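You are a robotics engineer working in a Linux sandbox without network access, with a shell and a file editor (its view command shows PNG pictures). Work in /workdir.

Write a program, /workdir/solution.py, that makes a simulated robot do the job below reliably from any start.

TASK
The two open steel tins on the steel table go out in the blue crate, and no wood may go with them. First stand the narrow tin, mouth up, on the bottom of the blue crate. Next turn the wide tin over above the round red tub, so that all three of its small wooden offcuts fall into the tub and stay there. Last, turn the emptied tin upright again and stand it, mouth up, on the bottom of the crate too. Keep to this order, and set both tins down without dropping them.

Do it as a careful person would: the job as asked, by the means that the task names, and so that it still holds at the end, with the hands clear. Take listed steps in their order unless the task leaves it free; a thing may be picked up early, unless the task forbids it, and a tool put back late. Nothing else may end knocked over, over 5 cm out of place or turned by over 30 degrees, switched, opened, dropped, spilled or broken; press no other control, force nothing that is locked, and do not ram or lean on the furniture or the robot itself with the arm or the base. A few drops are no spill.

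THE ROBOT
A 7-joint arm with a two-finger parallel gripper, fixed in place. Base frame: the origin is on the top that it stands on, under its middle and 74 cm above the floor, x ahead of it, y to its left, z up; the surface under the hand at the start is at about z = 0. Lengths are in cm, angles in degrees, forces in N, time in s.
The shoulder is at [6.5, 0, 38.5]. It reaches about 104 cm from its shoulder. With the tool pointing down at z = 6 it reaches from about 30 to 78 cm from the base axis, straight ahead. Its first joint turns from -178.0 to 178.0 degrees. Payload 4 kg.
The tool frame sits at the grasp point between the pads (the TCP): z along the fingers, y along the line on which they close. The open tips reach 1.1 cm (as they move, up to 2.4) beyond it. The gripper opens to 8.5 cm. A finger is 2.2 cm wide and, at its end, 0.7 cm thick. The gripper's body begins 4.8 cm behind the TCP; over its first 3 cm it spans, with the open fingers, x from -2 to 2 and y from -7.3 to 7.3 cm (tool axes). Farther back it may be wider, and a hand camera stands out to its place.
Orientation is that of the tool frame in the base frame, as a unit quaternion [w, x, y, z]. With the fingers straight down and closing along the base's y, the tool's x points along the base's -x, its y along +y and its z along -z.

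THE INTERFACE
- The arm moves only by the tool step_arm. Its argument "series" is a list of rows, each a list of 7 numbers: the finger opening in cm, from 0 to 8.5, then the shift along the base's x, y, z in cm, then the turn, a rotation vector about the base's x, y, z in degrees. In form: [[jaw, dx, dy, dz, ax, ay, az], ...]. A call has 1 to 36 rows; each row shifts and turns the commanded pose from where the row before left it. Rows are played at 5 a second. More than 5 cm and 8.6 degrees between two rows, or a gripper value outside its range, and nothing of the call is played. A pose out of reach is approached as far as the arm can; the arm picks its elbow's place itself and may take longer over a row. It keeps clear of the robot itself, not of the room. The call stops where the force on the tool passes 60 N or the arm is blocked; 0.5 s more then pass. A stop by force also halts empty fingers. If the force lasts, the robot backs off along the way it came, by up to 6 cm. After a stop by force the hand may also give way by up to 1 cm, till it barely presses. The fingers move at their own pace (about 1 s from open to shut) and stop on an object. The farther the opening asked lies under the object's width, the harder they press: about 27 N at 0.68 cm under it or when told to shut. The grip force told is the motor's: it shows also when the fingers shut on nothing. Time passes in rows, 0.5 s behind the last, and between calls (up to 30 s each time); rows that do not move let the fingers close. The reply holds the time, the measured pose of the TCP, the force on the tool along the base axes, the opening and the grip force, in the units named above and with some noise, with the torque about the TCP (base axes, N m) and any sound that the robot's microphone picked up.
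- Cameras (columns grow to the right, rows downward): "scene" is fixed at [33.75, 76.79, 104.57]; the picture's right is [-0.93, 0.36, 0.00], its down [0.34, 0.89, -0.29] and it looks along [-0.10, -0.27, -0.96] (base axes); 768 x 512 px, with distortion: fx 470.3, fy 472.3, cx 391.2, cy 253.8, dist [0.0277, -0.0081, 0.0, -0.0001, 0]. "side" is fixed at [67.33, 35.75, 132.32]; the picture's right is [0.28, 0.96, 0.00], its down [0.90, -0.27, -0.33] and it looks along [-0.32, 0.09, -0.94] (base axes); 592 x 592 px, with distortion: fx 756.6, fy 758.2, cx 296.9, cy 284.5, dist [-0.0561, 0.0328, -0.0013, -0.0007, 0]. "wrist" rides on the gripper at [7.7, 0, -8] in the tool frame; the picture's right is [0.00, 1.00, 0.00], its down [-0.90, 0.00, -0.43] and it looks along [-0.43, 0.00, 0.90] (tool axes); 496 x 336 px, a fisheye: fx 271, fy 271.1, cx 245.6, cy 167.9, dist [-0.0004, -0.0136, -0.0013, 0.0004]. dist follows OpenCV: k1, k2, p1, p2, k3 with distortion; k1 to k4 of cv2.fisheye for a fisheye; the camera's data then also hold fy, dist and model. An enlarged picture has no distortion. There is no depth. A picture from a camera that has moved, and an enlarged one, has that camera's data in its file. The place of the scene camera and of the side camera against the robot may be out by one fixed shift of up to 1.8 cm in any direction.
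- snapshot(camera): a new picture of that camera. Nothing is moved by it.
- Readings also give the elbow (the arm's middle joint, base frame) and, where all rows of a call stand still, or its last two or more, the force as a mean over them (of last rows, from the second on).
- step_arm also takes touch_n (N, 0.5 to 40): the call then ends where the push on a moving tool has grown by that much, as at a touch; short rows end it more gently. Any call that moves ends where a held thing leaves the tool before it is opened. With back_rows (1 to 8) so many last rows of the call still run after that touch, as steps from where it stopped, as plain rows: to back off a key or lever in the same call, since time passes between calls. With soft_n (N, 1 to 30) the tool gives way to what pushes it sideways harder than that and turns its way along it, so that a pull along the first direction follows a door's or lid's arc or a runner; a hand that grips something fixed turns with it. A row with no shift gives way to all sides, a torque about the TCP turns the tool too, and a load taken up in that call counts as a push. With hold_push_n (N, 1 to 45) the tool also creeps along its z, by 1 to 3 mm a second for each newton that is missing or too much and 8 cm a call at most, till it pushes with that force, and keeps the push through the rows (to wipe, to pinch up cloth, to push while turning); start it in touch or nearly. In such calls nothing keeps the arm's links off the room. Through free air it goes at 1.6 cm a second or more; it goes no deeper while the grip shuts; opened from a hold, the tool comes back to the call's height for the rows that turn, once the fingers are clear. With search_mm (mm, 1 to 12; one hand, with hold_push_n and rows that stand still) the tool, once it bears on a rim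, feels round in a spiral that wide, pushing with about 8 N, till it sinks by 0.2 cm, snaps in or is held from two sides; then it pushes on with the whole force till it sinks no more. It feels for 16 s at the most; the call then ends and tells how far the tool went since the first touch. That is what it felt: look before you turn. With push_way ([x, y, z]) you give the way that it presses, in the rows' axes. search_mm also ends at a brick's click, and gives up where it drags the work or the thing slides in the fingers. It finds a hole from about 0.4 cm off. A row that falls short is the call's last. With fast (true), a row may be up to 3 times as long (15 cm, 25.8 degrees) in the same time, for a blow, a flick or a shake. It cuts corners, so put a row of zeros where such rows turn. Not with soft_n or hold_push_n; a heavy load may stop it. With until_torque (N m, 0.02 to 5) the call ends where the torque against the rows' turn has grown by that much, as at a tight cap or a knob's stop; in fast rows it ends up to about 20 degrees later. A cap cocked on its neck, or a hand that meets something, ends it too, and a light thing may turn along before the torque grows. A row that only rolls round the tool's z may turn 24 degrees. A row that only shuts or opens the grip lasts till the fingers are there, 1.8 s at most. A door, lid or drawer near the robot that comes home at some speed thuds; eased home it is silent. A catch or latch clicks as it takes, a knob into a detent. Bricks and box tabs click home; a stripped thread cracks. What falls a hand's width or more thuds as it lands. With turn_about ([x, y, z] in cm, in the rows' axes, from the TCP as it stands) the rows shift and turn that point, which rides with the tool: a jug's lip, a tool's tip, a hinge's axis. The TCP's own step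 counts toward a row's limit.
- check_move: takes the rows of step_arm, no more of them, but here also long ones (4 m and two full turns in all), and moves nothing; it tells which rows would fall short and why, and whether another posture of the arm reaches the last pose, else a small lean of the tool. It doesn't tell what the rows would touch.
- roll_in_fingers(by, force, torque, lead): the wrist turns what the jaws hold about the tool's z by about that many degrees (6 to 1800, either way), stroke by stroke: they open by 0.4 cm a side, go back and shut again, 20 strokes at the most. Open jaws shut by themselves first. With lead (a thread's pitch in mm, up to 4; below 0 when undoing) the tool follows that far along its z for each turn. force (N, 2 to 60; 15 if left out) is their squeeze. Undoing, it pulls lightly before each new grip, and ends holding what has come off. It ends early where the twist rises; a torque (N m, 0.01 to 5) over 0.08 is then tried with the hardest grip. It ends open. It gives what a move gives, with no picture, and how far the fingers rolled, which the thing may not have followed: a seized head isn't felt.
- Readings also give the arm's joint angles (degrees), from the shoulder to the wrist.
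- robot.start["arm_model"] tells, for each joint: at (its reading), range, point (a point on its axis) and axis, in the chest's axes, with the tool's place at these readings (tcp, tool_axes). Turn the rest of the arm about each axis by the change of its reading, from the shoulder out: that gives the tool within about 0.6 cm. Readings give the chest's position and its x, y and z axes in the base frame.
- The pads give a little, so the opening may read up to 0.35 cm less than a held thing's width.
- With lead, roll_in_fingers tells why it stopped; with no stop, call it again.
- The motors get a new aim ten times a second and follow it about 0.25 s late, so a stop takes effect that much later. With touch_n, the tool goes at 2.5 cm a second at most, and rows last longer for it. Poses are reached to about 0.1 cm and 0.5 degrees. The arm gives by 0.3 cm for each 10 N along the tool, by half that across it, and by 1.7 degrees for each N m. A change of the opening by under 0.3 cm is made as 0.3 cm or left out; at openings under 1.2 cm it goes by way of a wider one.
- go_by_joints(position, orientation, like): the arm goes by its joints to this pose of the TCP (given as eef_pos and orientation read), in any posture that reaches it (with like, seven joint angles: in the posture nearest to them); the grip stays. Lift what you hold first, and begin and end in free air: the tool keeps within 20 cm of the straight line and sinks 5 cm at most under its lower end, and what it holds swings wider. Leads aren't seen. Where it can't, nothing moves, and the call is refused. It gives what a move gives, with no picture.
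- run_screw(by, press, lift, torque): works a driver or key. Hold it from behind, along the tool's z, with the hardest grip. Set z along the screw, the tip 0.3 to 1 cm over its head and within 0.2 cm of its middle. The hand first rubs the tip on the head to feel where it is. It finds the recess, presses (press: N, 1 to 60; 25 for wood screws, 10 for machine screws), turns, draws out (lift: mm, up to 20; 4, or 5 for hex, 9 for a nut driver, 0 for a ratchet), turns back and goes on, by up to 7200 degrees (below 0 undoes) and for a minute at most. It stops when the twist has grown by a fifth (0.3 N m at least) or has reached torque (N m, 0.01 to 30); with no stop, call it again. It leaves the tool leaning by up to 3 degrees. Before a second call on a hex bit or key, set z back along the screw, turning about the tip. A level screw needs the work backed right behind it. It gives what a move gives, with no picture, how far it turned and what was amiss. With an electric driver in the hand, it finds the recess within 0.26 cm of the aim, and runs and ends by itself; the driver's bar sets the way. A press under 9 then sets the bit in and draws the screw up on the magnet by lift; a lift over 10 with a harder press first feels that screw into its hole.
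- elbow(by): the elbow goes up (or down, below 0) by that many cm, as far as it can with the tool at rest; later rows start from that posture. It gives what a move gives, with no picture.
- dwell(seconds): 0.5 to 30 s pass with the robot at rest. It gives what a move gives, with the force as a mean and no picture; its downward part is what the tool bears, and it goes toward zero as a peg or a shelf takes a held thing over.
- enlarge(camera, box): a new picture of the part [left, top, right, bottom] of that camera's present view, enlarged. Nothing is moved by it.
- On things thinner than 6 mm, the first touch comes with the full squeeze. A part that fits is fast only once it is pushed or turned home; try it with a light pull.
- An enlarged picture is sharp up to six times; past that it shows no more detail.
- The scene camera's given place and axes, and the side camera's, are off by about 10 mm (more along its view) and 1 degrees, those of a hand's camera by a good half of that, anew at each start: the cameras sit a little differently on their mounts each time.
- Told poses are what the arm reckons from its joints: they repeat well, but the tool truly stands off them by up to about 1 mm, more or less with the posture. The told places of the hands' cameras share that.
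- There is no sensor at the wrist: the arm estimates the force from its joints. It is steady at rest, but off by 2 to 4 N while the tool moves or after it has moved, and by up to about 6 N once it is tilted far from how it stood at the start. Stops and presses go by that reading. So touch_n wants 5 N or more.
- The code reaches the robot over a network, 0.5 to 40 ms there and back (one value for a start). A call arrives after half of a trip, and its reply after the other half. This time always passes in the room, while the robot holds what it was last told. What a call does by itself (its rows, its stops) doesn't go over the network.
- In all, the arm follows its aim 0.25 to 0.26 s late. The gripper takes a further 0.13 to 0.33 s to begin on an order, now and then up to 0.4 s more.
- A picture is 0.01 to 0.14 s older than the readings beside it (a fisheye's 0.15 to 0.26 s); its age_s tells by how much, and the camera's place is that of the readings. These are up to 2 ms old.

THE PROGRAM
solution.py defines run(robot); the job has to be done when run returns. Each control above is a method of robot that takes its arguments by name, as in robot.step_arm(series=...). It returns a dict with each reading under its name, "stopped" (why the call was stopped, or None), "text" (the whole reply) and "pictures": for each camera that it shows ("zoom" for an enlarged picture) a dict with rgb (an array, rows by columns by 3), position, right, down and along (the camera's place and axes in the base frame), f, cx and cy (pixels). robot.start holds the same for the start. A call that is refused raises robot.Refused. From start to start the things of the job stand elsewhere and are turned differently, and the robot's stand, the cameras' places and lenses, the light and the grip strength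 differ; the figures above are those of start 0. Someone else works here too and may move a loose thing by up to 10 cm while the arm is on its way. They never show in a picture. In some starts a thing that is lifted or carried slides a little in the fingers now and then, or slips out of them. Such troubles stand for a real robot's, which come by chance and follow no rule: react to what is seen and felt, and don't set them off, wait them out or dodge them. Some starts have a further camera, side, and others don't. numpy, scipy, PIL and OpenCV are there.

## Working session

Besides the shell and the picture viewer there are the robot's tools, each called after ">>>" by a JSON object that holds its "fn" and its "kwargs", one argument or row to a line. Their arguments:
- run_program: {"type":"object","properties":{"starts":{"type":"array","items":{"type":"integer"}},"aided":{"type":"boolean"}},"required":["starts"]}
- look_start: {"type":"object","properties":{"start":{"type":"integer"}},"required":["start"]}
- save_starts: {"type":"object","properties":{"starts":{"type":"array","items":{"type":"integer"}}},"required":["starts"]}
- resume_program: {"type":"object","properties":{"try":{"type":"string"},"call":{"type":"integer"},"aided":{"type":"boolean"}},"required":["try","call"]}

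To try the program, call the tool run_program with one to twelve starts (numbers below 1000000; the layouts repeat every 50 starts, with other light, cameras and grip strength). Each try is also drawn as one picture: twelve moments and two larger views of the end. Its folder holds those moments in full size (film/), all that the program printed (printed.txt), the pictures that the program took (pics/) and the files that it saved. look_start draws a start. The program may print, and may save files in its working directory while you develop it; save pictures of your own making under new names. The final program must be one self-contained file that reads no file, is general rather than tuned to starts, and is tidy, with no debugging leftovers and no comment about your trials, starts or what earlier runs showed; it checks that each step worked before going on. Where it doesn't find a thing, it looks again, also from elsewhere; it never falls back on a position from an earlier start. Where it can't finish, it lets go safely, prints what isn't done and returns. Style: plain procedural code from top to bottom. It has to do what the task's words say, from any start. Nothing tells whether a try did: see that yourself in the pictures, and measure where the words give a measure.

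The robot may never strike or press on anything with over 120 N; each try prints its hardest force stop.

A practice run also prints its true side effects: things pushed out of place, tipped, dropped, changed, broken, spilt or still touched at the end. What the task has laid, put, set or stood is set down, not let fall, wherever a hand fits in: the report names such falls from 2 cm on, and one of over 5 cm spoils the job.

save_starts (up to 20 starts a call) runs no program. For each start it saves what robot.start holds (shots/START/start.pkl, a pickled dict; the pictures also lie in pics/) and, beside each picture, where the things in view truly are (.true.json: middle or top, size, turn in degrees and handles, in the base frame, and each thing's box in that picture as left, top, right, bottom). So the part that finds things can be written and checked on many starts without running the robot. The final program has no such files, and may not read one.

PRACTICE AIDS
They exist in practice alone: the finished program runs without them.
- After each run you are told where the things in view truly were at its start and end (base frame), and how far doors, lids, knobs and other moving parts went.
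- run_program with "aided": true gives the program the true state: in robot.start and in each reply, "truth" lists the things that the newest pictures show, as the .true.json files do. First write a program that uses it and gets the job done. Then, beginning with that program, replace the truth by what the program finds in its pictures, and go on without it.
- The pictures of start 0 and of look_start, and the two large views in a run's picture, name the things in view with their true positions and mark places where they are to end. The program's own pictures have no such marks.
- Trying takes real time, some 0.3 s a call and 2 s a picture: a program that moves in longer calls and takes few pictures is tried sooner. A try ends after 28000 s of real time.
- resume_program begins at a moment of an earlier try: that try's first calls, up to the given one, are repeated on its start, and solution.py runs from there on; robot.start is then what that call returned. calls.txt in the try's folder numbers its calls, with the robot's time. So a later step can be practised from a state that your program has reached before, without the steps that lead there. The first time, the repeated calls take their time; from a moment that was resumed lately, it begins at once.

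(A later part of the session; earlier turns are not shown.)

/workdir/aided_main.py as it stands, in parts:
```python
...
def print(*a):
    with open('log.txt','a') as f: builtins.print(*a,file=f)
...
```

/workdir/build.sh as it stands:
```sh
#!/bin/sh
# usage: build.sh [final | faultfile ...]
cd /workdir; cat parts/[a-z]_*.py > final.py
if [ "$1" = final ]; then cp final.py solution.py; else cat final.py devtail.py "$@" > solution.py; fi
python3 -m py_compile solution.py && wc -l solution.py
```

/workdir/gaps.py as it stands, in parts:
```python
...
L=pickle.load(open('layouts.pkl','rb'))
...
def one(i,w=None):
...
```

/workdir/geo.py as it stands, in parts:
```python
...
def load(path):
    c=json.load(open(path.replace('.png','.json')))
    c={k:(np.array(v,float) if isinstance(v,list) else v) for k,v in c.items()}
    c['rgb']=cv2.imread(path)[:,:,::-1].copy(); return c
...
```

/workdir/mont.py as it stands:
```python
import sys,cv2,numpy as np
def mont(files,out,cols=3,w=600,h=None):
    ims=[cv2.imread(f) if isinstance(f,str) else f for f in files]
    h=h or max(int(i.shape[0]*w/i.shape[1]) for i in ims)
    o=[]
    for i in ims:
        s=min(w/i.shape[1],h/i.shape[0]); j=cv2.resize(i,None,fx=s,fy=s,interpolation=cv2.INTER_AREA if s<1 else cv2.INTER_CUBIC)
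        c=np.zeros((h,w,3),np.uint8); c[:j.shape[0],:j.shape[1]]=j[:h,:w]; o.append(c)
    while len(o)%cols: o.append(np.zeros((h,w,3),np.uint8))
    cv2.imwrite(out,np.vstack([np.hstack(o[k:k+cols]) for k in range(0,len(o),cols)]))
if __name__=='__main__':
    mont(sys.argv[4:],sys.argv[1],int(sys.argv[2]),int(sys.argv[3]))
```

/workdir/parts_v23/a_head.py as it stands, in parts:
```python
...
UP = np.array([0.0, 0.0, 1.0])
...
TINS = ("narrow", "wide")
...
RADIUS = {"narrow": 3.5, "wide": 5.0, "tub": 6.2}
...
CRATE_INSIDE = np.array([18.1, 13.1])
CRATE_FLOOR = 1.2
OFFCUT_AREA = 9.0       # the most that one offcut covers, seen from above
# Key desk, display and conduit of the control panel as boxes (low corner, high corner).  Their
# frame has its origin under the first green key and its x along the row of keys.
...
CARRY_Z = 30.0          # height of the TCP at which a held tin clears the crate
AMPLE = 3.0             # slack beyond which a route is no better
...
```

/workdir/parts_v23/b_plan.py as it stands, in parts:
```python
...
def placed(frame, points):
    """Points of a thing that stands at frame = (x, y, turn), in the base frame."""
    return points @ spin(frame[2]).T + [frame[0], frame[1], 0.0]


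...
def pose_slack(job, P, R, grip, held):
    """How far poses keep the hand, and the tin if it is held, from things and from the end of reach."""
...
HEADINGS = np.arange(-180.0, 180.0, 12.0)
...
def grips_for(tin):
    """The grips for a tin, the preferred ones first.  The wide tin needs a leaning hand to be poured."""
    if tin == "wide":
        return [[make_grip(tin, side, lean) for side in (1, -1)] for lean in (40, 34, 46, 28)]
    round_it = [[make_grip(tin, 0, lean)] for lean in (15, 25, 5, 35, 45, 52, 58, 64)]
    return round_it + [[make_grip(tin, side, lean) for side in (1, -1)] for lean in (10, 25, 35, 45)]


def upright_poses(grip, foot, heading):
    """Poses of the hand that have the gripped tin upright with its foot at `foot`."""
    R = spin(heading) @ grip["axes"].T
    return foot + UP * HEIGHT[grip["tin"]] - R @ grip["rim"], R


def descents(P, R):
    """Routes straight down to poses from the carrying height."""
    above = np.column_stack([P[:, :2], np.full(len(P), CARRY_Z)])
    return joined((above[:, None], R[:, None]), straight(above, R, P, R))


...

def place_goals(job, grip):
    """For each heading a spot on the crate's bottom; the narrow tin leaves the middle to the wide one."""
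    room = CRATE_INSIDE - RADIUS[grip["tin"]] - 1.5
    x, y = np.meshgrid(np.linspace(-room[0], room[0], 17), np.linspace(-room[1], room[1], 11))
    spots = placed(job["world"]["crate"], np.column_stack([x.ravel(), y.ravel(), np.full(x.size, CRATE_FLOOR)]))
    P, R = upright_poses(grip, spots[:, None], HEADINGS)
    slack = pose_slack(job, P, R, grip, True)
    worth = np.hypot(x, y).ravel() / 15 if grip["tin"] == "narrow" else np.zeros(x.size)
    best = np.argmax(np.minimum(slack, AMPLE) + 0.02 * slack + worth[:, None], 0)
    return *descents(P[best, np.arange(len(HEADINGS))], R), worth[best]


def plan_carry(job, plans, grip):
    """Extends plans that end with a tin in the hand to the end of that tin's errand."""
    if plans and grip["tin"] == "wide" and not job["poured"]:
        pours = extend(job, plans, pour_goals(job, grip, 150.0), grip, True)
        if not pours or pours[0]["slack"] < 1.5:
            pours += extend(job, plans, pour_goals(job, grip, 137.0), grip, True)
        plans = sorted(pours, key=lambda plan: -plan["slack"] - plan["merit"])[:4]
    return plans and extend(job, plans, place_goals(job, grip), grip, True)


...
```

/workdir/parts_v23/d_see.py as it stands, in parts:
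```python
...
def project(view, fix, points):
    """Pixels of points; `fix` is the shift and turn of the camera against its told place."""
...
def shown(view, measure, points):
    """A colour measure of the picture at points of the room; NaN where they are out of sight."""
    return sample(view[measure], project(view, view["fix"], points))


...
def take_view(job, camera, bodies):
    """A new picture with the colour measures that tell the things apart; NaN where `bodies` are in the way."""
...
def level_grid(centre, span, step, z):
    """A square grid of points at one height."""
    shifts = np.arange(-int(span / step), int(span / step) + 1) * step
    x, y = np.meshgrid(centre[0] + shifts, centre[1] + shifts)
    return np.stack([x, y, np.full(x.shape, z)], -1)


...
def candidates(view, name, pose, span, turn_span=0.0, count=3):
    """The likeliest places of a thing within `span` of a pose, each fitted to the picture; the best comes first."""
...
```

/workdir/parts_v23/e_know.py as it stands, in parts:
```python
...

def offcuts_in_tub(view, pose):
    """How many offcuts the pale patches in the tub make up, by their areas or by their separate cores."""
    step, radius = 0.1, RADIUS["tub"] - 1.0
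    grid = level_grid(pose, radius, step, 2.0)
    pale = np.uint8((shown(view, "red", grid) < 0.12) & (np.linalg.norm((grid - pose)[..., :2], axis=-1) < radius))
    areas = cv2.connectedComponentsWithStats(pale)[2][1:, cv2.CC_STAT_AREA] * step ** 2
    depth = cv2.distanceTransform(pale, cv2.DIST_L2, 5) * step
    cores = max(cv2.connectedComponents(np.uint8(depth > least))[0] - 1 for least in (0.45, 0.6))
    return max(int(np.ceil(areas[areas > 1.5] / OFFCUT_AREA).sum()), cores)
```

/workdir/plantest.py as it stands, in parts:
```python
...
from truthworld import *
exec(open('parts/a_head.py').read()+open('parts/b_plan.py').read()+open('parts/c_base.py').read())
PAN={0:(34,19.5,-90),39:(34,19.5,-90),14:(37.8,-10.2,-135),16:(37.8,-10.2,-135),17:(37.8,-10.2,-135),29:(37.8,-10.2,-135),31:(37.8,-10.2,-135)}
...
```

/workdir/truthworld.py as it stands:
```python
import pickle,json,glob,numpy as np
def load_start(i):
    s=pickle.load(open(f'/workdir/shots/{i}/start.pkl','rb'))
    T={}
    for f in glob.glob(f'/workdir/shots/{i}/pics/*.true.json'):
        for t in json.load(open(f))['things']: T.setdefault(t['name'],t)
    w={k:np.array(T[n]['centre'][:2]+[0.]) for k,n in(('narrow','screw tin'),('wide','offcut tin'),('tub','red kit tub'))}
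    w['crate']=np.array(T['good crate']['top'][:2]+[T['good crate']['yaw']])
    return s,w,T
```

```bash
cd /workdir && export OMP_NUM_THREADS=1 OPENBLAS_NUM_THREADS=1 && python3 - <<'E'
f='parts/b_plan.py'; s=open(f).read()
a=s.index('def place_goals'); b=s.index('def plan_carry')
s=s[:a]+'''def crate_spots(job, tin):
    """A grid of spots for a tin on the crate's bottom."""
    room = CRATE_INSIDE - RADIUS[tin] - 1.5
    x, y = np.meshgrid(np.linspace(-room[0], room[0], 17), np.linspace(-room[1], room[1], 11))
    return placed(job["world"]["crate"], np.column_stack([x.ravel(), y.ravel(), np.full(x.size, CRATE_FLOOR)]))


def sparing_spots(job):
    """The spots for the narrow tin that leave the wide tin a good one, or as good as two tins can share."""
    own, wide = (crate_spots(job, tin) for tin in TINS)
    slack = np.min([pose_slack(job, *upright_poses(grip, wide[:, None], HEADINGS), grip, True).max(1)
                    for grip in grips_for("wide")[0]], 0)
    least_apart = RADIUS["narrow"] + RADIUS["wide"] + 0.5
    left = lambda spots: np.minimum(np.linalg.norm(spots[:, None] - wide, axis=2) - least_apart, slack).max(1)
    return own[left(own) > min(np.minimum(left(wide), slack).max(), AMPLE) - 0.3]


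def place_goals(job, grip):
    """For each heading a spot on the crate's bottom; the narrow tin keeps away from the middle."""
    narrow = grip["tin"] == "narrow"
    spots = sparing_spots(job) if narrow else crate_spots(job, "wide")
    P, R = upright_poses(grip, spots[:, None], HEADINGS)
    slack = pose_slack(job, P, R, grip, True)
    worth = narrow * np.linalg.norm(spots[:, :2] - job["world"]["crate"][:2], axis=1) / 15
    best = np.argmax(np.minimum(slack, AMPLE) + 0.02 * slack + worth[:, None], 0)
    return *descents(P[best, np.arange(len(HEADINGS))], R), worth[best]


'''+s[b:]
open(f,'w').write(s)
E
(python3 gaps.py $(seq 0 24) > /tmp/h0.txt & python3 gaps.py $(seq 25 49) > /tmp/h1.txt; wait); cat /tmp/h0.txt /tmp/h1.txt
```

```text
 0 r 80 | lean 15 side  0 slack 2.7 at   6.6   3.2 wall  6.4 0.2s | lean 34 side -1 slack 2.0 at   2.9  -6.6 wall  1.5 3.8s | gap 2.0
 1 r 45 | lean 35 side  0 slack 3.0 at  11.5  -3.2 wall  3.1 0.2s | lean 40 side -1 slack 2.0 at -10.2  -5.3 wall  2.8 4.8s | gap 13.2
 2 r 50 | lean 35 side  0 slack 2.8 at -11.5   3.2 wall  3.1 0.1s | lean 40 side -1 slack 2.1 at   2.9   5.3 wall  2.8 0.9s | gap 6.0
 3 r 53 | lean 10 side  1 slack 2.2 at -11.5  -4.9 wall  3.1 0.1s | lean 40 side -1 slack 2.1 at   2.9   5.3 wall  2.8 0.8s | gap 9.1
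 4 r 54 | lean 25 side  1 slack 3.0 at  11.5   6.5 wall  3.1 1.2s | lean 40 side -1 slack 2.0 at  -8.7   2.6 wall  4.4 1.6s | gap 12.0
 5 r 56 | lean 35 side  0 slack 3.0 at -11.5   3.2 wall  3.1 0.1s | lean 40 side -1 slack 2.1 at   2.9   5.3 wall  2.8 0.9s | gap 6.0
 6 r 56 | lean 25 side  0 slack 3.0 at  -9.8   4.9 wall  4.7 0.2s | lean 40 side -1 slack 2.1 at   5.8   5.3 wall  2.8 1.2s | gap 7.1
 7 r 60 | lean 45 side  0 slack 2.6 at  11.5  -3.2 wall  3.1 0.2s | lean 40 side -1 slack 2.1 at  -7.3  -5.3 wall  2.8 1.4s | gap 10.3
 8 r 56 | lean 45 side  0 slack 3.0 at -11.5   3.2 wall  3.1 0.1s | lean 40 side -1 slack 2.1 at   2.9   5.3 wall  2.8 1.8s | gap 6.0
 9 r 56 | lean 35 side  0 slack 2.9 at -11.5   3.2 wall  3.1 0.2s | lean 40 side -1 slack 2.1 at   2.9   5.3 wall  2.8 1.7s | gap 6.0
10 r 56 | lean 45 side  1 slack 2.2 at -11.5  -6.5 wall  3.1 0.2s | lean 40 side -1 slack 2.1 at   2.9   5.3 wall  2.8 0.8s | gap 10.1
11 r 56 | lean 25 side  0 slack 2.4 at  -9.8   4.9 wall  4.7 0.4s | lean 40 side -1 slack 2.1 at   5.8   5.3 wall  2.8 1.3s | gap 7.1
12 r 46 | lean 25 side  0 slack 3.0 at   9.8   4.9 wall  4.7 0.1s | lean 40 side -1 slack 2.1 at  -8.7  -1.3 wall  4.4 0.5s | gap 11.0
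13 r 56 | lean 25 side  0 slack 2.4 at   9.8   4.9 wall  4.7 0.2s | lean 40 side -1 slack 2.1 at  -7.2   5.3 wall  2.8 1.4s | gap 8.6
14 r 76 | lean 15 side  0 slack 3.0 at   6.5   3.2 wall  6.4 0.2s | lean 40 side  1 slack 2.1 at -10.2  -2.6 wall  2.9 1.6s | gap 9.2
15 r 40 | lean 45 side  0 slack 3.0 at -11.5  -3.2 wall  3.1 0.2s | lean 40 side  1 slack 2.1 at   1.4  -4.0 wall  4.1 0.9s | gap 4.4
16 r 80 | lean 15 side  0 slack 3.0 at   6.6   3.2 wall  6.4 0.1s | lean 40 side  1 slack 2.1 at -10.2  -2.6 wall  2.9 1.8s | gap 9.2
17 r 81 | lean 25 side  0 slack 3.0 at   6.6   4.9 wall  4.7 0.3s | lean 40 side  1 slack 2.1 at -10.2  -1.3 wall  2.9 1.5s | gap 9.3
18 r 51 | lean 25 side  1 slack 3.0 at  11.5   6.5 wall  3.1 0.5s | lean 40 side -1 slack 2.1 at   1.4  -1.3 wall  6.8 0.9s | gap 4.2
19 r 44 | lean 15 side  0 slack 3.0 at  -8.2   3.2 wall  6.4 0.2s | lean 40 side -1 slack 2.1 at   1.4  -0.0 wall  8.1 1.1s | gap 1.7
20 r 50 | lean 35 side  1 slack 2.6 at  11.5   6.5 wall  3.1 0.4s | lean 40 side -1 slack 2.1 at   1.4  -1.3 wall  6.8 1.1s | gap 4.2
21 r 37 | lean 35 side  0 slack 2.9 at -11.5  -3.2 wall  3.1 0.1s | lean 40 side -1 slack 2.1 at  -1.4   2.6 wall  5.5 0.7s | gap 3.1
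22 r 54 | lean 52 side  0 slack 1.7 at -11.5  -3.2 wall  3.1 0.2s | lean 40 side  1 slack 1.9 at  -0.0  -2.6 wall  5.5 3.8s | gap 3.0
23 r 56 | lean 35 side  0 slack 3.0 at -11.5   3.2 wall  3.1 0.2s | lean 40 side  1 slack 2.1 at   0.0   5.3 wall  2.8 1.2s | gap 3.1
24 r 43 | lean 15 side  0 slack 2.6 at   8.2   3.2 wall  6.4 0.2s | lean 40 side -1 slack 2.1 at  -8.7   4.0 wall  4.1 2.1s | gap 8.4
25 r 52 | lean 25 side  0 slack 2.8 at   9.8   4.9 wall  4.7 0.2s | lean 46 side  1 slack 2.0 at  -0.0   1.3 wall  6.8 3.8s | gap 1.9
26 r 50 | lean 25 side  0 slack 3.0 at   9.8   4.9 wall  4.7 0.2s | lean 40 side -1 slack 2.1 at   1.4  -4.0 wall  4.1 1.0s | gap 3.7
27 r 49 | lean 35 side  0 slack 2.4 at  11.5  -3.2 wall  3.1 0.2s | lean 40 side -1 slack 2.0 at  -1.4   4.0 wall  4.1 1.6s | gap 6.3
28 r 43 | lean 25 side  0 slack 2.4 at  -9.8   4.9 wall  4.7 0.2s | lean 40 side -1 slack 2.1 at   8.7  -4.0 wall  4.1 2.0s | gap 12.0
29 r 77 | lean 15 side  0 slack 3.0 at   6.6   3.2 wall  6.4 0.2s | lean 40 side  1 slack 2.1 at -10.1   2.6 wall  3.0 1.9s | gap 8.2
30 r 56 | lean 35 side  0 slack 2.8 at -11.5   3.2 wall  3.1 0.2s | lean 40 side  1 slack 2.1 at   0.0   5.3 wall  2.8 1.1s | gap 3.1
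31 r 81 | lean 25 side  0 slack 2.5 at   6.6   4.9 wall  4.7 0.3s | lean 40 side -1 slack 2.1 at  -1.5  -2.6 wall  5.5 1.3s | gap 2.5
32 r 56 | lean 35 side  0 slack 2.6 at -11.5   3.2 wall  3.1 0.2s | lean 40 side -1 slack 2.1 at   2.9   5.3 wall  2.8 1.9s | gap 6.0
33 r 49 | lean 45 side  0 slack 3.0 at  11.5  -3.2 wall  3.1 0.3s | lean 40 side  1 slack 2.1 at  -4.4  -5.3 wall  2.8 1.1s | gap 7.4
34 r 45 | lean 25 side  0 slack 3.0 at  -9.8  -4.9 wall  4.7 0.2s | lean 40 side -1 slack 2.1 at   1.4  -2.6 wall  5.5 1.9s | gap 3.0
35 r 51 | lean 15 side  0 slack 2.0 at   8.2  -3.2 wall  6.4 0.1s | lean 46 side  1 slack 2.1 at  -1.4   2.6 wall  5.5 1.8s | gap 2.8
36 r 45 | lean 45 side  0 slack 3.0 at  11.5   3.2 wall  3.1 0.2s | lean 40 side -1 slack 2.1 at   1.4  -4.0 wall  4.1 0.9s | gap 3.8
37 r 50 | lean 35 side  0 slack 2.9 at  11.5   3.2 wall  3.1 0.2s | lean 40 side -1 slack 2.1 at   1.4  -4.0 wall  4.1 1.1s | gap 3.8
38 r 42 | lean 15 side  0 slack 3.0 at   8.2   3.2 wall  6.4 0.2s | lean 40 side -1 slack 2.1 at  -8.7   4.0 wall  4.1 1.3s | gap 8.4
39 r 85 | lean 45 side  0 slack 2.9 at  -6.6   6.5 wall  3.1 0.6s | lean 40 side -1 slack 2.1 at  10.2   2.6 wall  2.9 1.3s | gap 8.6
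40 r 56 | lean 25 side  0 slack 3.0 at  -9.8   4.9 wall  4.7 0.2s | lean 40 side -1 slack 2.1 at   5.8   5.3 wall  2.8 1.0s | gap 7.1
41 r 56 | lean 25 side  0 slack 3.0 at  -9.8   4.9 wall  4.7 0.1s | lean 40 side -1 slack 2.1 at   4.4   5.3 wall  2.8 0.6s | gap 5.7
42 r 72 | lean 25 side  0 slack 2.1 at   6.6  -4.9 wall  4.7 0.3s | lean 34 side  1 slack 2.1 at  -8.7  -1.3 wall  4.4 3.8s | gap 7.2
43 r 48 | lean 35 side  0 slack 3.0 at -11.5  -3.2 wall  3.1 0.1s | lean 40 side -1 slack 2.1 at   2.9   5.3 wall  2.8 0.7s | gap 8.2
44 r 44 | lean 35 side  0 slack 3.0 at -11.5  -3.2 wall  3.1 0.2s | lean 40 side -1 slack 2.1 at  -1.4   4.0 wall  4.1 1.8s | gap 3.8
45 r 48 | lean 35 side  0 slack 2.5 at -11.5   3.2 wall  3.1 0.2s | lean 34 side -1 slack 1.1 at   2.9   4.0 wall  4.1 5.1s | gap 5.9
46 r 44 | lean 35 side  0 slack 3.0 at  11.5   3.2 wall  3.1 0.1s | lean 34 side  1 slack 1.7 at  -1.4   2.6 wall  5.5 4.2s | gap 4.4
47 r 74 | lean 35 side  0 slack 2.6 at  11.5   3.2 wall  3.1 0.3s | lean 34 side  1 slack 1.6 at   0.0   0.0 wall  8.1 11.9s | gap 3.4
48 r 93 | lean 45 side -1 slack 2.5 at   4.9   6.5 wall  3.1 2.7s | lean 34 side  1 slack 1.8 at   2.9  -5.3 wall  2.8 5.6s | gap 3.4
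49 r 89 | lean 35 side  0 slack 3.0 at   4.9   4.9 wall  4.7 0.7s | lean 46 side -1 slack 2.0 at  -4.4   1.3 wall  6.8 6.6s | gap 1.4
```

```bash
cd /workdir && cat tubt.py; cat runs/023_start47/pics/148_wrist.json; ls runs | wc -l; du -sh runs
```

```text
from lib import *
ims=[]
for d in sorted(sum([glob.glob(a) for a in sys.argv[1:]],[])):
    L=pickle.load(open(d+'/log.pkl','rb'))
    job={'arm':read_arm(L['start']),'fix':L['fix'],'grip':None}
    for s in L['shots']:
        if s['poured'] and s['camera']=='wrist' and not s['grip'] and abs(s['reading']['eef_pos'][2]-20)<1:
            job['reading']=s['reading']
            v=make_view(job,s['camera'],s['picture'])
            S=candidates(v,'tub',s['world']['tub'],3)
            pose=S[0]['pose']
            grid=level_grid(pose,5.2,0.1,2.0)
            pale=(shown(v,'red',grid)<0.12)&(np.linalg.norm((grid-pose)[...,:2],axis=-1)<5.2)
            a=cv2.connectedComponentsWithStats(np.uint8(pale))[2][1:,4]*.01
            print(d,a[a>.5],offcuts_in_tub(v,pose))
            g=level_grid(pose,7.5,0.05,2.0); px=project(v,v['fix'],g).astype(np.float32)
            ims.append(cv2.remap(v['rgb'],px,None,cv2.INTER_LINEAR))
while len(ims)%5: ims.append(ims[0]*0)
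cv2.imwrite('/tmp/p.png',np.vstack([np.hstack(ims[i:i+5]) for i in range(0,len(ims),5)])[...,::-1])
{"position": [29.67, 31.76, 29.68], "right": [0.9523, 0.3053, 0.001], "down": [0.2997, -0.9355, 0.1872], "along": [0.0581, -0.178, -0.9823], "f": 271.0, "cx": 245.6, "cy": 167.9, "fy": 271.1, "dist": [-0.0004, -0.0136, -0.0013, 0.0004], "model": "fisheye", "age_s": 0.198}115
8.5G	runs
```

```bash
cd /workdir && export OMP_NUM_THREADS=1 OPENBLAS_NUM_THREADS=1 && df -h /workdir | tail -1 && cat > tubs.py <<'E'
# collects the pale masks of all close tub views taken after the pour
from lib import *
import os
out=[]
for d in sorted(glob.glob('runs/01[4-9]_*')+glob.glob('runs/02*')):
    fs=sorted(glob.glob(d+'/pics/*_wrist.json'))
    for f in fs[len(fs)*2//3:]:
        j=json.load(open(f))
        if not 26<j['position'][2]<33 or j['along'][2]>-0.6: continue
        j={k:(np.array(v) if isinstance(v,list) else v) for k,v in j.items()}
        j['rgb']=cv2.imread(f[:-4]+'png')[...,::-1].copy()
        class R:
            def snapshot(s,camera): return {'pictures':{camera:j}}
        v=take_view({'robot':R(),'fix':{'wrist':np.zeros(6)}},'wrist',[])
        c=j['position']-j['along']*(j['position'][2]-5)/j['along'][2]
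        S=candidates(v,'tub',c*[1,1,0],12)
        if not S or S[0]['score']<0.5 or S[0]['seen']<0.95 or np.linalg.norm((S[0]['pose']-c)[:2])>7: continue
        pose=S[0]['pose']; grid=level_grid(pose,5.2,0.1,2.0)
        pale=np.uint8((shown(v,'red',grid)<0.12)&(np.linalg.norm((grid-pose)[...,:2],axis=-1)<5.2))
        if pale.sum()<100 or pale.mean()>0.5: continue
        out.append((f,pale,cv2.remap(v['rgb'],project(v,v['fix'],grid).astype(np.float32),None,cv2.INTER_LINEAR),offcuts_in_tub(v,pose)))
pickle.dump(out,open('tubs.pkl','wb')); print(len(out),[o[0] for o in out if o[3]<3])
E
python3 tubs.py
```

```text
/dev/vda        252G   11G   71G  13% /
78 ['runs/021_start90029/pics/157_wrist.json', 'runs/023_start47/pics/148_wrist.json', 'runs/023_start47/pics/158_wrist.json']
```

```bash
cd /workdir && export OMP_NUM_THREADS=1 && cat > tubs2.py <<'E'
import pickle,numpy as np,cv2,collections
O=pickle.load(open('tubs.pkl','rb'))
def cores(pale,h):
    depth=cv2.distanceTransform(pale,cv2.DIST_L2,5)*0.1
    return max(len(np.unique(cv2.connectedComponents(np.uint8(depth>t))[1][depth>t+h])) for t in np.arange(0.4,1.0,0.05))
for h in (0.05,0.1,0.12,0.15,0.2):
    c=[cores(o[1],h) for o in O]; print(h,sorted(collections.Counter(c).items()),[(O[i][0][5:24],c[i]) for i in range(len(O)) if O[i][3]<3])
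print(collections.Counter(o[3] for o in O))
sel=[o for o in O if cores(o[1],0.12)!=3 or o[3]!=3]
ims=[np.vstack([cv2.resize(o[2],(160,160)),cv2.resize(np.dstack([o[1]*255]*3),(160,160))]) for o in sel][:16]
print([(o[3],cores(o[1],0.12)) for o in sel])
while len(ims)%8: ims.append(ims[0]*0)
cv2.imwrite('/tmp/p.png',np.vstack([np.hstack(ims[i:i+8]) for i in range(0,len(ims),8)])[...,::-1])
E
python3 tubs2.py
```

```text
0.05 [(1, 1), (2, 21), (3, 44), (4, 6), (5, 2), (6, 2), (7, 1), (9, 1)] [('021_start90029/pics', 3), ('023_start47/pics/14', 2), ('023_start47/pics/15', 3)]
0.1 [(1, 3), (2, 23), (3, 52)] [('021_start90029/pics', 3), ('023_start47/pics/14', 2), ('023_start47/pics/15', 3)]
0.12 [(1, 3), (2, 25), (3, 50)] [('021_start90029/pics', 3), ('023_start47/pics/14', 2), ('023_start47/pics/15', 3)]
0.15 [(1, 3), (2, 25), (3, 50)] [('021_start90029/pics', 3), ('023_start47/pics/14', 2), ('023_start47/pics/15', 3)]
0.2 [(1, 4), (2, 26), (3, 48)] [('021_start90029/pics', 3), ('023_start47/pics/14', 2), ('023_start47/pics/15', 2)]
Counter({3: 69, 4: 5, 2: 3, 5: 1})
[(3, 2), (4, 3), (5, 3), (4, 3), (3, 1), (3, 2), (3, 2), (3, 2), (3, 2), (4, 2), (3, 2), (3, 1), (3, 2), (3, 2), (3, 2), (4, 3), (3, 2), (4, 3), (3, 2), (3, 2), (3, 2), (3, 2), (3, 2), (2, 3), (3, 2), (3, 2), (3, 2), (3, 2), (3, 1), (3, 2), (3, 2), (3, 2), (2, 2), (2, 3), (3, 2)]
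```

View /tmp/p.png

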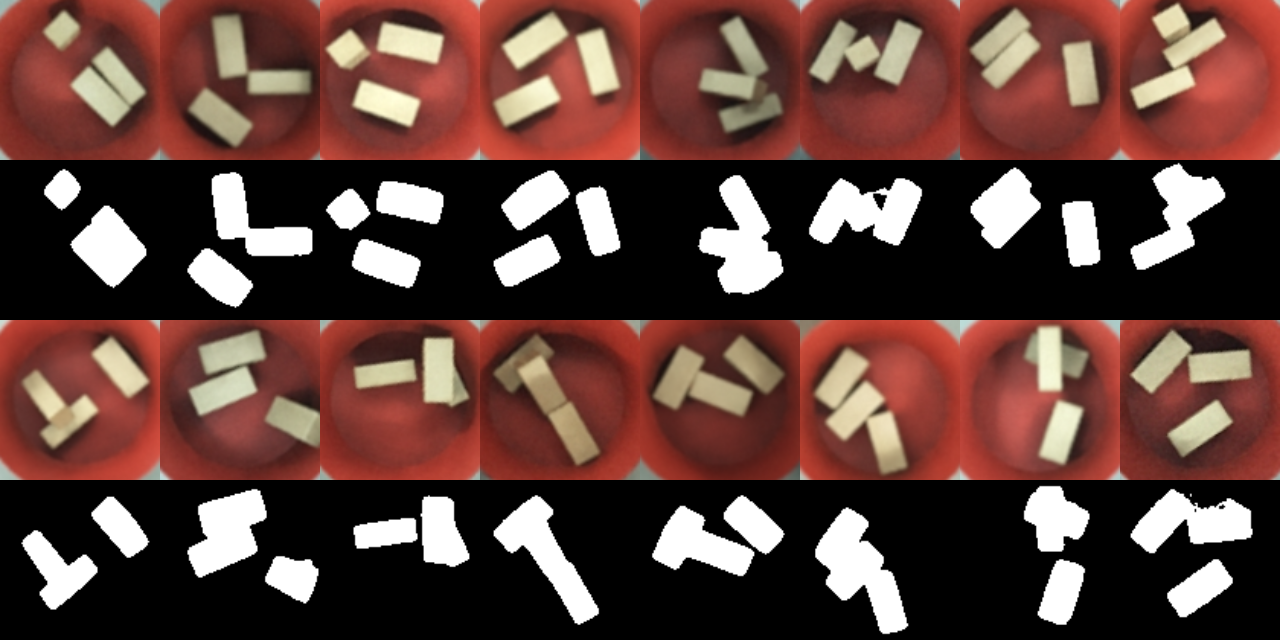

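```bash
cd /workdir && export OMP_NUM_THREADS=1 && cat > tubs3.py <<'E'
import pickle,numpy as np,cv2,collections
O=pickle.load(open('tubs.pkl','rb'))
def patches(pale):
    n,lab=cv2.connectedComponents(pale)
    for k in range(1,n):
        p=np.uint8(lab==k); a=p.sum()*.01
        if a<1.5: continue
        depth=cv2.distanceTransform(p,cv2.DIST_L2,5)*0.1
        c=max(len(np.unique(cv2.connectedComponents(np.uint8(depth>t))[1][depth>t+.12])) for t in np.arange(0.4,1.0,0.05))
        hull=cv2.fillConvexPoly(p.copy(),cv2.convexHull(cv2.findNonZero(p)),1)
        yield a,c,p.sum()/hull.sum()
S=[];D=[];T=[]
for o in O:
    P=sorted(patches(o[1]))
    if len(P)==3: S+=P
    elif len(P)==1: T+=P
    elif len(P)==2: D.append(P)
    else: print(o[0],P)
np.set_printoptions(precision=2,suppress=True,linewidth=200)
S=np.array(S); print('single',np.sort(S[:,0])[-8:],S[:,1].max(),np.sort(S[:,2])[:8])
print(np.array(D).reshape(-1,6)[np.argsort([d[1][0] for d in D])]); print(np.array(sorted(T)))
E
python3 tubs3.py
```

```text
single [8.75 8.86 8.88 8.91 9.09 9.19 9.3  9.78] 1.0 [0.86 0.92 0.92 0.93 0.94 0.94 0.94 0.94]
[[ 3.59  1.    0.95  7.08  2.    0.84]
 [ 3.61  1.    0.95  7.16  2.    0.84]
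 [ 6.69  1.    0.95 10.14  2.    0.81]
 [ 6.46  1.    0.95 10.71  1.    0.91]
 [ 8.49  1.    0.98 11.45  2.    0.79]
 [ 7.86  1.    0.97 11.53  2.    0.79]
 [ 7.87  1.    0.97 11.65  1.    0.77]
 [ 3.63  1.    0.95 12.04  2.    0.75]
 [ 8.69  1.    0.96 12.12  1.    0.89]
 [ 7.96  1.    0.95 12.62  1.    0.82]
 [ 8.35  1.    0.95 13.17  1.    0.85]
 [ 6.82  1.    0.95 13.31  2.    0.77]
 [ 6.33  1.    0.94 13.47  2.    0.66]
 [ 7.83  1.    0.97 13.54  2.    0.78]
 [ 7.38  1.    0.93 13.83  2.    0.72]
 [ 8.55  1.    0.96 14.01  1.    0.96]
 [ 6.53  1.    0.95 14.27  1.    0.92]
 [ 7.6   1.    0.96 14.29  2.    0.76]
 [ 6.84  1.    0.95 14.42  2.    0.77]
 [ 7.6   1.    0.95 14.64  2.    0.81]
 [ 7.78  1.    0.97 14.96  1.    0.85]
 [ 3.98  1.    0.98 15.06  1.    0.98]
 [ 7.59  1.    0.96 15.36  1.    0.85]
 [ 4.77  1.    0.95 15.61  1.    0.9 ]
 [ 8.17  1.    0.98 15.89  1.    0.81]
 [ 6.87  1.    0.94 16.47  2.    0.64]
 [ 8.55  1.    0.96 16.57  2.    0.72]
 [ 7.82  1.    0.95 16.61  2.    0.83]
 [ 9.34  1.    0.96 16.62  2.    0.69]
 [ 6.48  1.    0.96 17.24  2.    0.75]
 [ 7.39  1.    0.94 17.49  1.    0.9 ]
 [ 8.55  1.    0.96 18.53  2.    0.78]
 [ 7.3   1.    0.94 18.6   1.    0.87]]
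[[14.82  3.    0.7 ]
 [14.97  2.    0.71]
 [17.9   3.    0.67]
 [17.91  3.    0.67]
 [18.4   2.    0.77]
 [18.51  2.    0.69]
 [19.11  3.    0.63]
 [19.78  1.    0.74]
 [20.05  3.    0.63]
 [20.22  2.    0.76]
 [20.83  1.    0.8 ]
 [22.17  3.    0.63]
 [22.28  3.    0.6 ]
 [22.58  2.    0.69]
 [22.86  3.    0.68]
 [23.07  1.    0.8 ]
 [23.55  2.    0.74]
 [23.65  2.    0.82]
 [23.73  2.    0.78]
 [23.97  2.    0.71]
 [24.2   2.    0.69]
 [24.23  3.    0.73]
 [25.65  2.    0.72]
 [26.96  3.    0.65]]
```

```bash
cd /workdir && export OMP_NUM_THREADS=1 OPENBLAS_NUM_THREADS=1 && python3 - <<'E'
f='parts/e_know.py'; s=open(f).read()
a=s.index('def offcuts_in_tub')
s=s[:a]+'''def offcuts_in_tub(view, pose):
    """How many offcuts the pale patches in the tub make up, each patch by its area or by its separate cores."""
    step, radius = 0.1, RADIUS["tub"] - 1.0
    grid = level_grid(pose, radius, step, 2.0)
    pale = np.uint8((shown(view, "red", grid) < 0.12) & (np.linalg.norm((grid - pose)[..., :2], axis=-1) < radius))
    patches, labels = cv2.connectedComponents(pale)
    count = 0
    for label in range(1, patches):
        depth = cv2.distanceTransform(np.uint8(labels == label), cv2.DIST_L2, 5) * step
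        cores = max(len(np.unique(cv2.connectedComponents(np.uint8(depth > least))[1][depth > least + 0.12]))
                    for least in np.arange(0.4, 1.0, 0.05))
        count += max(cores, np.searchsorted(OFFCUT_AREAS, np.count_nonzero(depth) * step ** 2))
    return count


'''
open(f,'w').write(s)
f='parts/a_head.py'; s=open(f).read()
old='OFFCUT_AREA = 9.0       # the most that one offcut covers, seen from above\n'
assert old in s
s=s.replace(old,'OFFCUT_AREAS = [1.5, 10.0, 18.0]    # seen from above, a larger patch is one, two or three offcuts\n')
open(f,'w').write(s)
E
python3 tubs.py && python3 -c "
import pickle,collections;print(collections.Counter(int(o[3]) for o in pickle.load(open('tubs.pkl','rb'))))"; ./build.sh final; diff solution_v23.py solution.py; awk 'length>120' solution.py
```

```text
78 ['runs/023_start47/pics/148_wrist.json']
Counter({3: 75, 4: 2, 2: 1})
1204 solution.py
25c25
< OFFCUT_AREA = 9.0       # the most that one offcut covers, seen from above
---
> OFFCUT_AREAS = [1.5, 10.0, 18.0]    # seen from above, a larger patch is one, two or three offcuts
399,401c399,401
< def place_goals(job, grip):
<     """For each heading a spot on the crate's bottom; the narrow tin leaves the middle to the wide one."""
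<     room = CRATE_INSIDE - RADIUS[grip["tin"]] - 1.5
---
> def crate_spots(job, tin):
>     """A grid of spots for a tin on the crate's bottom."""
>     room = CRATE_INSIDE - RADIUS[tin] - 1.5
403c403,419
<     spots = placed(job["world"]["crate"], np.column_stack([x.ravel(), y.ravel(), np.full(x.size, CRATE_FLOOR)]))
---
>     return placed(job["world"]["crate"], np.column_stack([x.ravel(), y.ravel(), np.full(x.size, CRATE_FLOOR)]))
> 
> 
> def sparing_spots(job):
>     """The spots for the narrow tin that leave the wide tin a good one, or as good as two tins can share."""
>     own, wide = (crate_spots(job, tin) for tin in TINS)
>     slack = np.min([pose_slack(job, *upright_poses(grip, wide[:, None], HEADINGS), grip, True).max(1)
>                     for grip in grips_for("wide")[0]], 0)
>     least_apart = RADIUS["narrow"] + RADIUS["wide"] + 0.5
>     left = lambda spots: np.minimum(np.linalg.norm(spots[:, None] - wide, axis=2) - least_apart, slack).max(1)
>     return own[left(own) > min(np.minimum(left(wide), slack).max(), AMPLE) - 0.3]
> 
> 
> def place_goals(job, grip):
>     """For each heading a spot on the crate's bottom; the narrow tin keeps away from the middle."""
>     narrow = grip["tin"] == "narrow"
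>     spots = sparing_spots(job) if narrow else crate_spots(job, "wide")
406c422
<     worth = np.hypot(x, y).ravel() / 15 if grip["tin"] == "narrow" else np.zeros(x.size)
---
>     worth = narrow * np.linalg.norm(spots[:, :2] - job["world"]["crate"][:2], axis=1) / 15
891c907
<     """How many offcuts the pale patches in the tub make up, by their areas or by their separate cores."""
---
>     """How many offcuts the pale patches in the tub make up, each patch by its area or by its separate cores."""
895,898c911,919
<     areas = cv2.connectedComponentsWithStats(pale)[2][1:, cv2.CC_STAT_AREA] * step ** 2
<     depth = cv2.distanceTransform(pale, cv2.DIST_L2, 5) * step
<     cores = max(cv2.connectedComponents(np.uint8(depth > least))[0] - 1 for least in (0.45, 0.6))
<     return max(int(np.ceil(areas[areas > 1.5] / OFFCUT_AREA).sum()), cores)
---
>     patches, labels = cv2.connectedComponents(pale)
>     count = 0
>     for label in range(1, patches):
>         depth = cv2.distanceTransform(np.uint8(labels == label), cv2.DIST_L2, 5) * step
>         cores = max(len(np.unique(cv2.connectedComponents(np.uint8(depth > least))[1][depth > least + 0.12]))
>                     for least in np.arange(0.4, 1.0, 0.05))
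>         count += max(cores, np.searchsorted(OFFCUT_AREAS, np.count_nonzero(depth) * step ** 2))
>     return count
> 
```

```bash
cd /workdir && export OMP_NUM_THREADS=1 OPENBLAS_NUM_THREADS=1 && cat > jit.py <<'E'
from gaps import *
import lib,re
if sys.argv[1]=='old': exec(open('parts_v23/b_plan.py').read(),lib.__dict__)
import gaps; gaps.plan_errand=lib.plan_errand
for seed in range(24):
    rng=np.random.default_rng(seed); i=[48,48,49,39,0,42][seed%6]
    w={k:np.array(v,float) for k,v in L[i][1].items()}
    w['crate']=w['crate']+rng.uniform(-1,1,3)*([1,1,2] if seed<12 else [4,4,8])
    o=one(i,w); print(seed,o[:7],re.findall(r'slack ([\d.]+)',o),o.split('|')[-1][-12:],flush=True)
E
(python3 jit.py old > /tmp/j0.txt & python3 jit.py new > /tmp/j1.txt; wait); paste /tmp/j0.txt /tmp/j1.txt
```

```text
0 48 r 93 ['2.0'] 3s NONE wide	0 48 r 93 ['2.1', '1.4']  gap 1.6
1 48 r 94 ['2.1', '0.7']  gap 0.1	1 48 r 94 ['2.9', '1.4']  gap 5.9
2 49 r 88 ['3.0', '2.1']  gap 8.2	2 49 r 88 ['3.0', '2.1']  gap 8.2
3 39 r 84 ['2.5', '2.1']  gap 3.2	3 39 r 84 ['2.5', '2.1']  gap 3.2
4  0 r 80 ['2.7', '2.0']  gap 2.0	4  0 r 80 ['2.7', '2.0']  gap 2.0
5 42 r 73 ['2.8', '2.1']  gap 10.6	5 42 r 73 ['2.8', '2.1']  gap 10.6
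6 48 r 93 ['2.5', '1.9']  gap 1.9	6 48 r 93 ['2.3', '2.0']  gap 6.0
7 48 r 94 ['2.1'] 3s NONE wide	7 48 r 94 ['3.0', '1.5']  gap 5.9
8 49 r 89 ['3.0', '2.1']  gap 1.4	8 49 r 89 ['2.5', '2.1']  gap 2.5
9 39 r 85 ['2.0', '2.1']  gap 9.8	9 39 r 85 ['2.0', '2.1']  gap 9.8
10  0 r 80 ['2.6', '2.0']  gap 1.4	10  0 r 80 ['2.6', '2.0']  gap 1.4
11 42 r 71 ['2.5', '2.1']  gap 4.4	11 42 r 71 ['2.5', '2.1']  gap 4.4
12 48 r 96 ['2.3', '0.7']  gap 5.8	12 48 r 96 ['2.3', '0.7']  gap 5.8
13 48 r 97 ['1.9'] 9s NONE wide	13 48 r 97 ['1.7'] 5s NONE wide
14 49 r 91 ['2.3', '0.8']  gap -0.1	14 49 r 91 ['2.8', '1.5']  gap 1.7
15 39 r 88 ['2.5', '2.0']  gap 8.9	15 39 r 88 ['2.5', '2.0']  gap 8.9
16  0 r 80 ['2.7', '1.9']  gap 2.0	16  0 r 80 ['2.7', '1.9']  gap 2.0
17 42 r 74 ['2.2', '2.1']  gap 7.2	17 42 r 74 ['2.2', '2.1']  gap 7.2
18 48 r 94 ['2.4', '1.4']  gap 6.4	18 48 r 94 ['2.7', '0.7']  gap 5.5
19 48 r 96 ['2.4'] 2s NONE wide	19 48 r 96 ['2.4'] 2s NONE wide
20 49 r 87 ['3.0', '2.1']  gap 1.6	20 49 r 87 ['3.0', '2.1']  gap 1.6
21 39 r 87 ['2.0', '2.0']  gap 7.6	21 39 r 87 ['2.9', '2.1']  gap 8.1
22  0 r 78 ['2.7', '2.1']  gap 8.3	22  0 r 78 ['2.7', '2.1']  gap 8.3
23 42 r 74 ['2.8', '2.1']  gap 6.9	23 42 r 74 ['2.8', '2.1']  gap 6.9
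```

```bash
cd /workdir && export OMP_NUM_THREADS=1 OPENBLAS_NUM_THREADS=1 && cp parts/b_plan.py /tmp/b_plan_v24.py && python3 - <<'E'
f='parts/b_plan.py'; s=open(f).read()
a=s.index('def sparing_spots'); b=s.index('def plan_carry')
s=s[:a]+'''def spot_slack(job, grip, spots):
    """For each spot and heading, the slack at both ends of the way down to it."""
    P, R = upright_poses(grip, spots[:, None], HEADINGS)
    return np.minimum(*(pose_slack(job, end, R, grip, True) for end in (P, P * [1, 1, 0] + CARRY_Z * UP)))


def sparing_spots(job):
    """The spots for the narrow tin that leave the wide tin a good one, or as good as two tins can share."""
    own, wide = (crate_spots(job, tin) for tin in TINS)
    slack = np.min([spot_slack(job, grip, wide).max(1) for grip in grips_for("wide")[0]], 0)
    least_apart = RADIUS["narrow"] + RADIUS["wide"] + 0.5
    left = lambda spots: np.minimum(np.linalg.norm(spots[:, None] - wide, axis=2) - least_apart, slack).max(1)
    return own[left(own) > min(np.minimum(left(wide), slack).max(), AMPLE) - 0.3]


def place_goals(job, grip):
    """For each heading a spot on the crate's bottom; the narrow tin keeps away from the middle."""
    narrow = grip["tin"] == "narrow"
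    spots = sparing_spots(job) if narrow else crate_spots(job, "wide")
    slack = spot_slack(job, grip, spots)
    worth = narrow * np.linalg.norm(spots[:, :2] - job["world"]["crate"][:2], axis=1) / 15
    best = np.argmax(np.minimum(slack, AMPLE) + 0.02 * slack + worth[:, None], 0)
    return *descents(*upright_poses(grip, spots[best], HEADINGS)), worth[best]


'''+s[b:]
open(f,'w').write(s)
E
(python3 jit.py new > /tmp/j2.txt & python3 gaps.py $(seq 0 49) > /tmp/k.txt; wait); paste /tmp/j1.txt /tmp/j2.txt; cat /tmp/h0.txt /tmp/h1.txt | sed -E 's/ [0-9.]+s//g' > /tmp/a; sed -E 's/ [0-9.]+s//g' /tmp/k.txt > /tmp/b; diff /tmp/a /tmp/b | grep '^[<>]'
```

```text
0 48 r 93 ['2.1', '1.4']  gap 1.6	0 48 r 93 ['2.6', '1.3']  gap 3.9
1 48 r 94 ['2.9', '1.4']  gap 5.9	1 48 r 94 ['2.9', '1.4']  gap 5.9
2 49 r 88 ['3.0', '2.1']  gap 8.2	2 49 r 88 ['2.3', '1.4']  gap 4.8
3 39 r 84 ['2.5', '2.1']  gap 3.2	3 39 r 84 ['3.0', '2.1']  gap 6.8
4  0 r 80 ['2.7', '2.0']  gap 2.0	4  0 r 80 ['2.7', '2.1']  gap 2.9
5 42 r 73 ['2.8', '2.1']  gap 10.6	5 42 r 73 ['2.8', '2.1']  gap 3.0
6 48 r 93 ['2.3', '2.0']  gap 6.0	6 48 r 93 ['2.6', '1.2']  gap 4.4
7 48 r 94 ['3.0', '1.5']  gap 5.9	7 48 r 94 ['3.0', '1.5']  gap 5.9
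8 49 r 89 ['2.5', '2.1']  gap 2.5	8 49 r 89 ['3.0', '2.1']  gap 1.4
9 39 r 85 ['2.0', '2.1']  gap 9.8	9 39 r 85 ['3.0', '2.1']  gap 6.8
10  0 r 80 ['2.6', '2.0']  gap 1.4	10  0 r 80 ['2.6', '2.0']  gap 1.4
11 42 r 71 ['2.5', '2.1']  gap 4.4	11 42 r 71 ['2.5', '2.1']  gap 4.4
12 48 r 96 ['2.3', '0.7']  gap 5.8	12 48 r 96 ['2.3', '0.7']  gap 5.8
13 48 r 97 ['1.7'] 5s NONE wide	13 48 r 97 ['1.9'] 1s NONE wide
14 49 r 91 ['2.8', '1.5']  gap 1.7	14 49 r 91 ['2.4', '2.0']  gap 5.0
15 39 r 88 ['2.5', '2.0']  gap 8.9	15 39 r 88 ['2.5', '2.0']  gap 6.8
16  0 r 80 ['2.7', '1.9']  gap 2.0	16  0 r 80 ['2.7', '2.1']  gap 2.9
17 42 r 74 ['2.2', '2.1']  gap 7.2	17 42 r 74 ['2.2', '2.1']  gap 7.2
18 48 r 94 ['2.7', '0.7']  gap 5.5	18 48 r 94 ['2.8', '0.7']  gap 0.2
19 48 r 96 ['2.4'] 2s NONE wide	19 48 r 96 ['2.4'] 8s NONE wide
20 49 r 87 ['3.0', '2.1']  gap 1.6	20 49 r 87 ['2.2', '1.5']  gap 1.3
21 39 r 87 ['2.9', '2.1']  gap 8.1	21 39 r 87 ['3.0', '2.0']  gap 8.2
22  0 r 78 ['2.7', '2.1']  gap 8.3	22  0 r 78 ['2.7', '2.1']  gap 6.8
23 42 r 74 ['2.8', '2.1']  gap 6.9	23 42 r 74 ['2.8', '2.1']  gap 6.9
< 16 r 80 | lean 15 side  0 slack 3.0 at   6.6   3.2 wall  6.4 | lean 40 side  1 slack 2.1 at -10.2  -2.6 wall  2.9 | gap 9.2
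< 17 r 81 | lean 25 side  0 slack 3.0 at   6.6   4.9 wall  4.7 | lean 40 side  1 slack 2.1 at -10.2  -1.3 wall  2.9 | gap 9.3
> 16 r 80 | lean 15 side  0 slack 3.0 at   6.5  -1.6 wall  8.0 | lean 40 side  1 slack 2.1 at  -8.7   0.0 wall  4.4 | gap 6.8
> 17 r 81 | lean 15 side  0 slack 3.0 at   6.5  -1.6 wall  8.0 | lean 40 side  1 slack 2.1 at -10.2  -1.3 wall  2.9 | gap 8.2
< 29 r 77 | lean 15 side  0 slack 3.0 at   6.6   3.2 wall  6.4 | lean 40 side  1 slack 2.1 at -10.1   2.6 wall  3.0 | gap 8.2
> 29 r 77 | lean 15 side  0 slack 3.0 at   6.6   3.2 wall  6.4 | lean 40 side  1 slack 2.1 at -10.2  -0.0 wall  3.0 | gap 8.5
< 31 r 81 | lean 25 side  0 slack 2.5 at   6.6   4.9 wall  4.7 | lean 40 side -1 slack 2.1 at  -1.5  -2.6 wall  5.5 | gap 2.5
> 31 r 81 | lean 25 side  0 slack 2.5 at   6.6  -4.9 wall  4.7 | lean 40 side -1 slack 2.1 at  -7.2   5.3 wall  2.8 | gap 8.6
< 39 r 85 | lean 45 side  0 slack 2.9 at  -6.6   6.5 wall  3.1 | lean 40 side -1 slack 2.1 at  10.2   2.6 wall  2.9 | gap 8.6
> 39 r 85 | lean 35 side  0 slack 3.0 at  -6.6   3.2 wall  6.4 | lean 40 side -1 slack 2.1 at  10.2   2.6 wall  2.9 | gap 8.2
< 42 r 72 | lean 25 side  0 slack 2.1 at   6.6  -4.9 wall  4.7 | lean 34 side  1 slack 2.1 at  -8.7  -1.3 wall  4.4 | gap 7.2
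> 42 r 72 | lean 25 side  0 slack 2.1 at   8.2  -6.5 wall  3.1 | lean 34 side  1 slack 2.1 at  -8.7  -2.6 wall  4.4 | gap 8.8
< 47 r 74 | lean 35 side  0 slack 2.6 at  11.5   3.2 wall  3.1 | lean 34 side  1 slack 1.6 at   0.0   0.0 wall  8.1 | gap 3.4
< 48 r 93 | lean 45 side -1 slack 2.5 at   4.9   6.5 wall  3.1 | lean 34 side  1 slack 1.8 at   2.9  -5.3 wall  2.8 | gap 3.4
> 47 r 74 | lean 35 side  0 slack 2.6 at  11.5  -1.6 wall  3.1 | lean 34 side  1 slack 1.6 at  -0.0   4.0 wall  4.1 | gap 4.2
> 48 r 93 | lean 45 side  0 slack 2.2 at  -0.0  -1.6 wall  8.0 | lean 40 side -1 slack 1.3 at  11.6   4.0 wall  1.5 | gap 4.4
```

```bash
cd /workdir && cp /tmp/b_plan_v24.py parts/b_plan.py && ./build.sh final && cp solution.py solution_v24.py && diff solution_v23.py solution.py | grep -c '^[<>]'
```

```text
1204 solution.py
43
```

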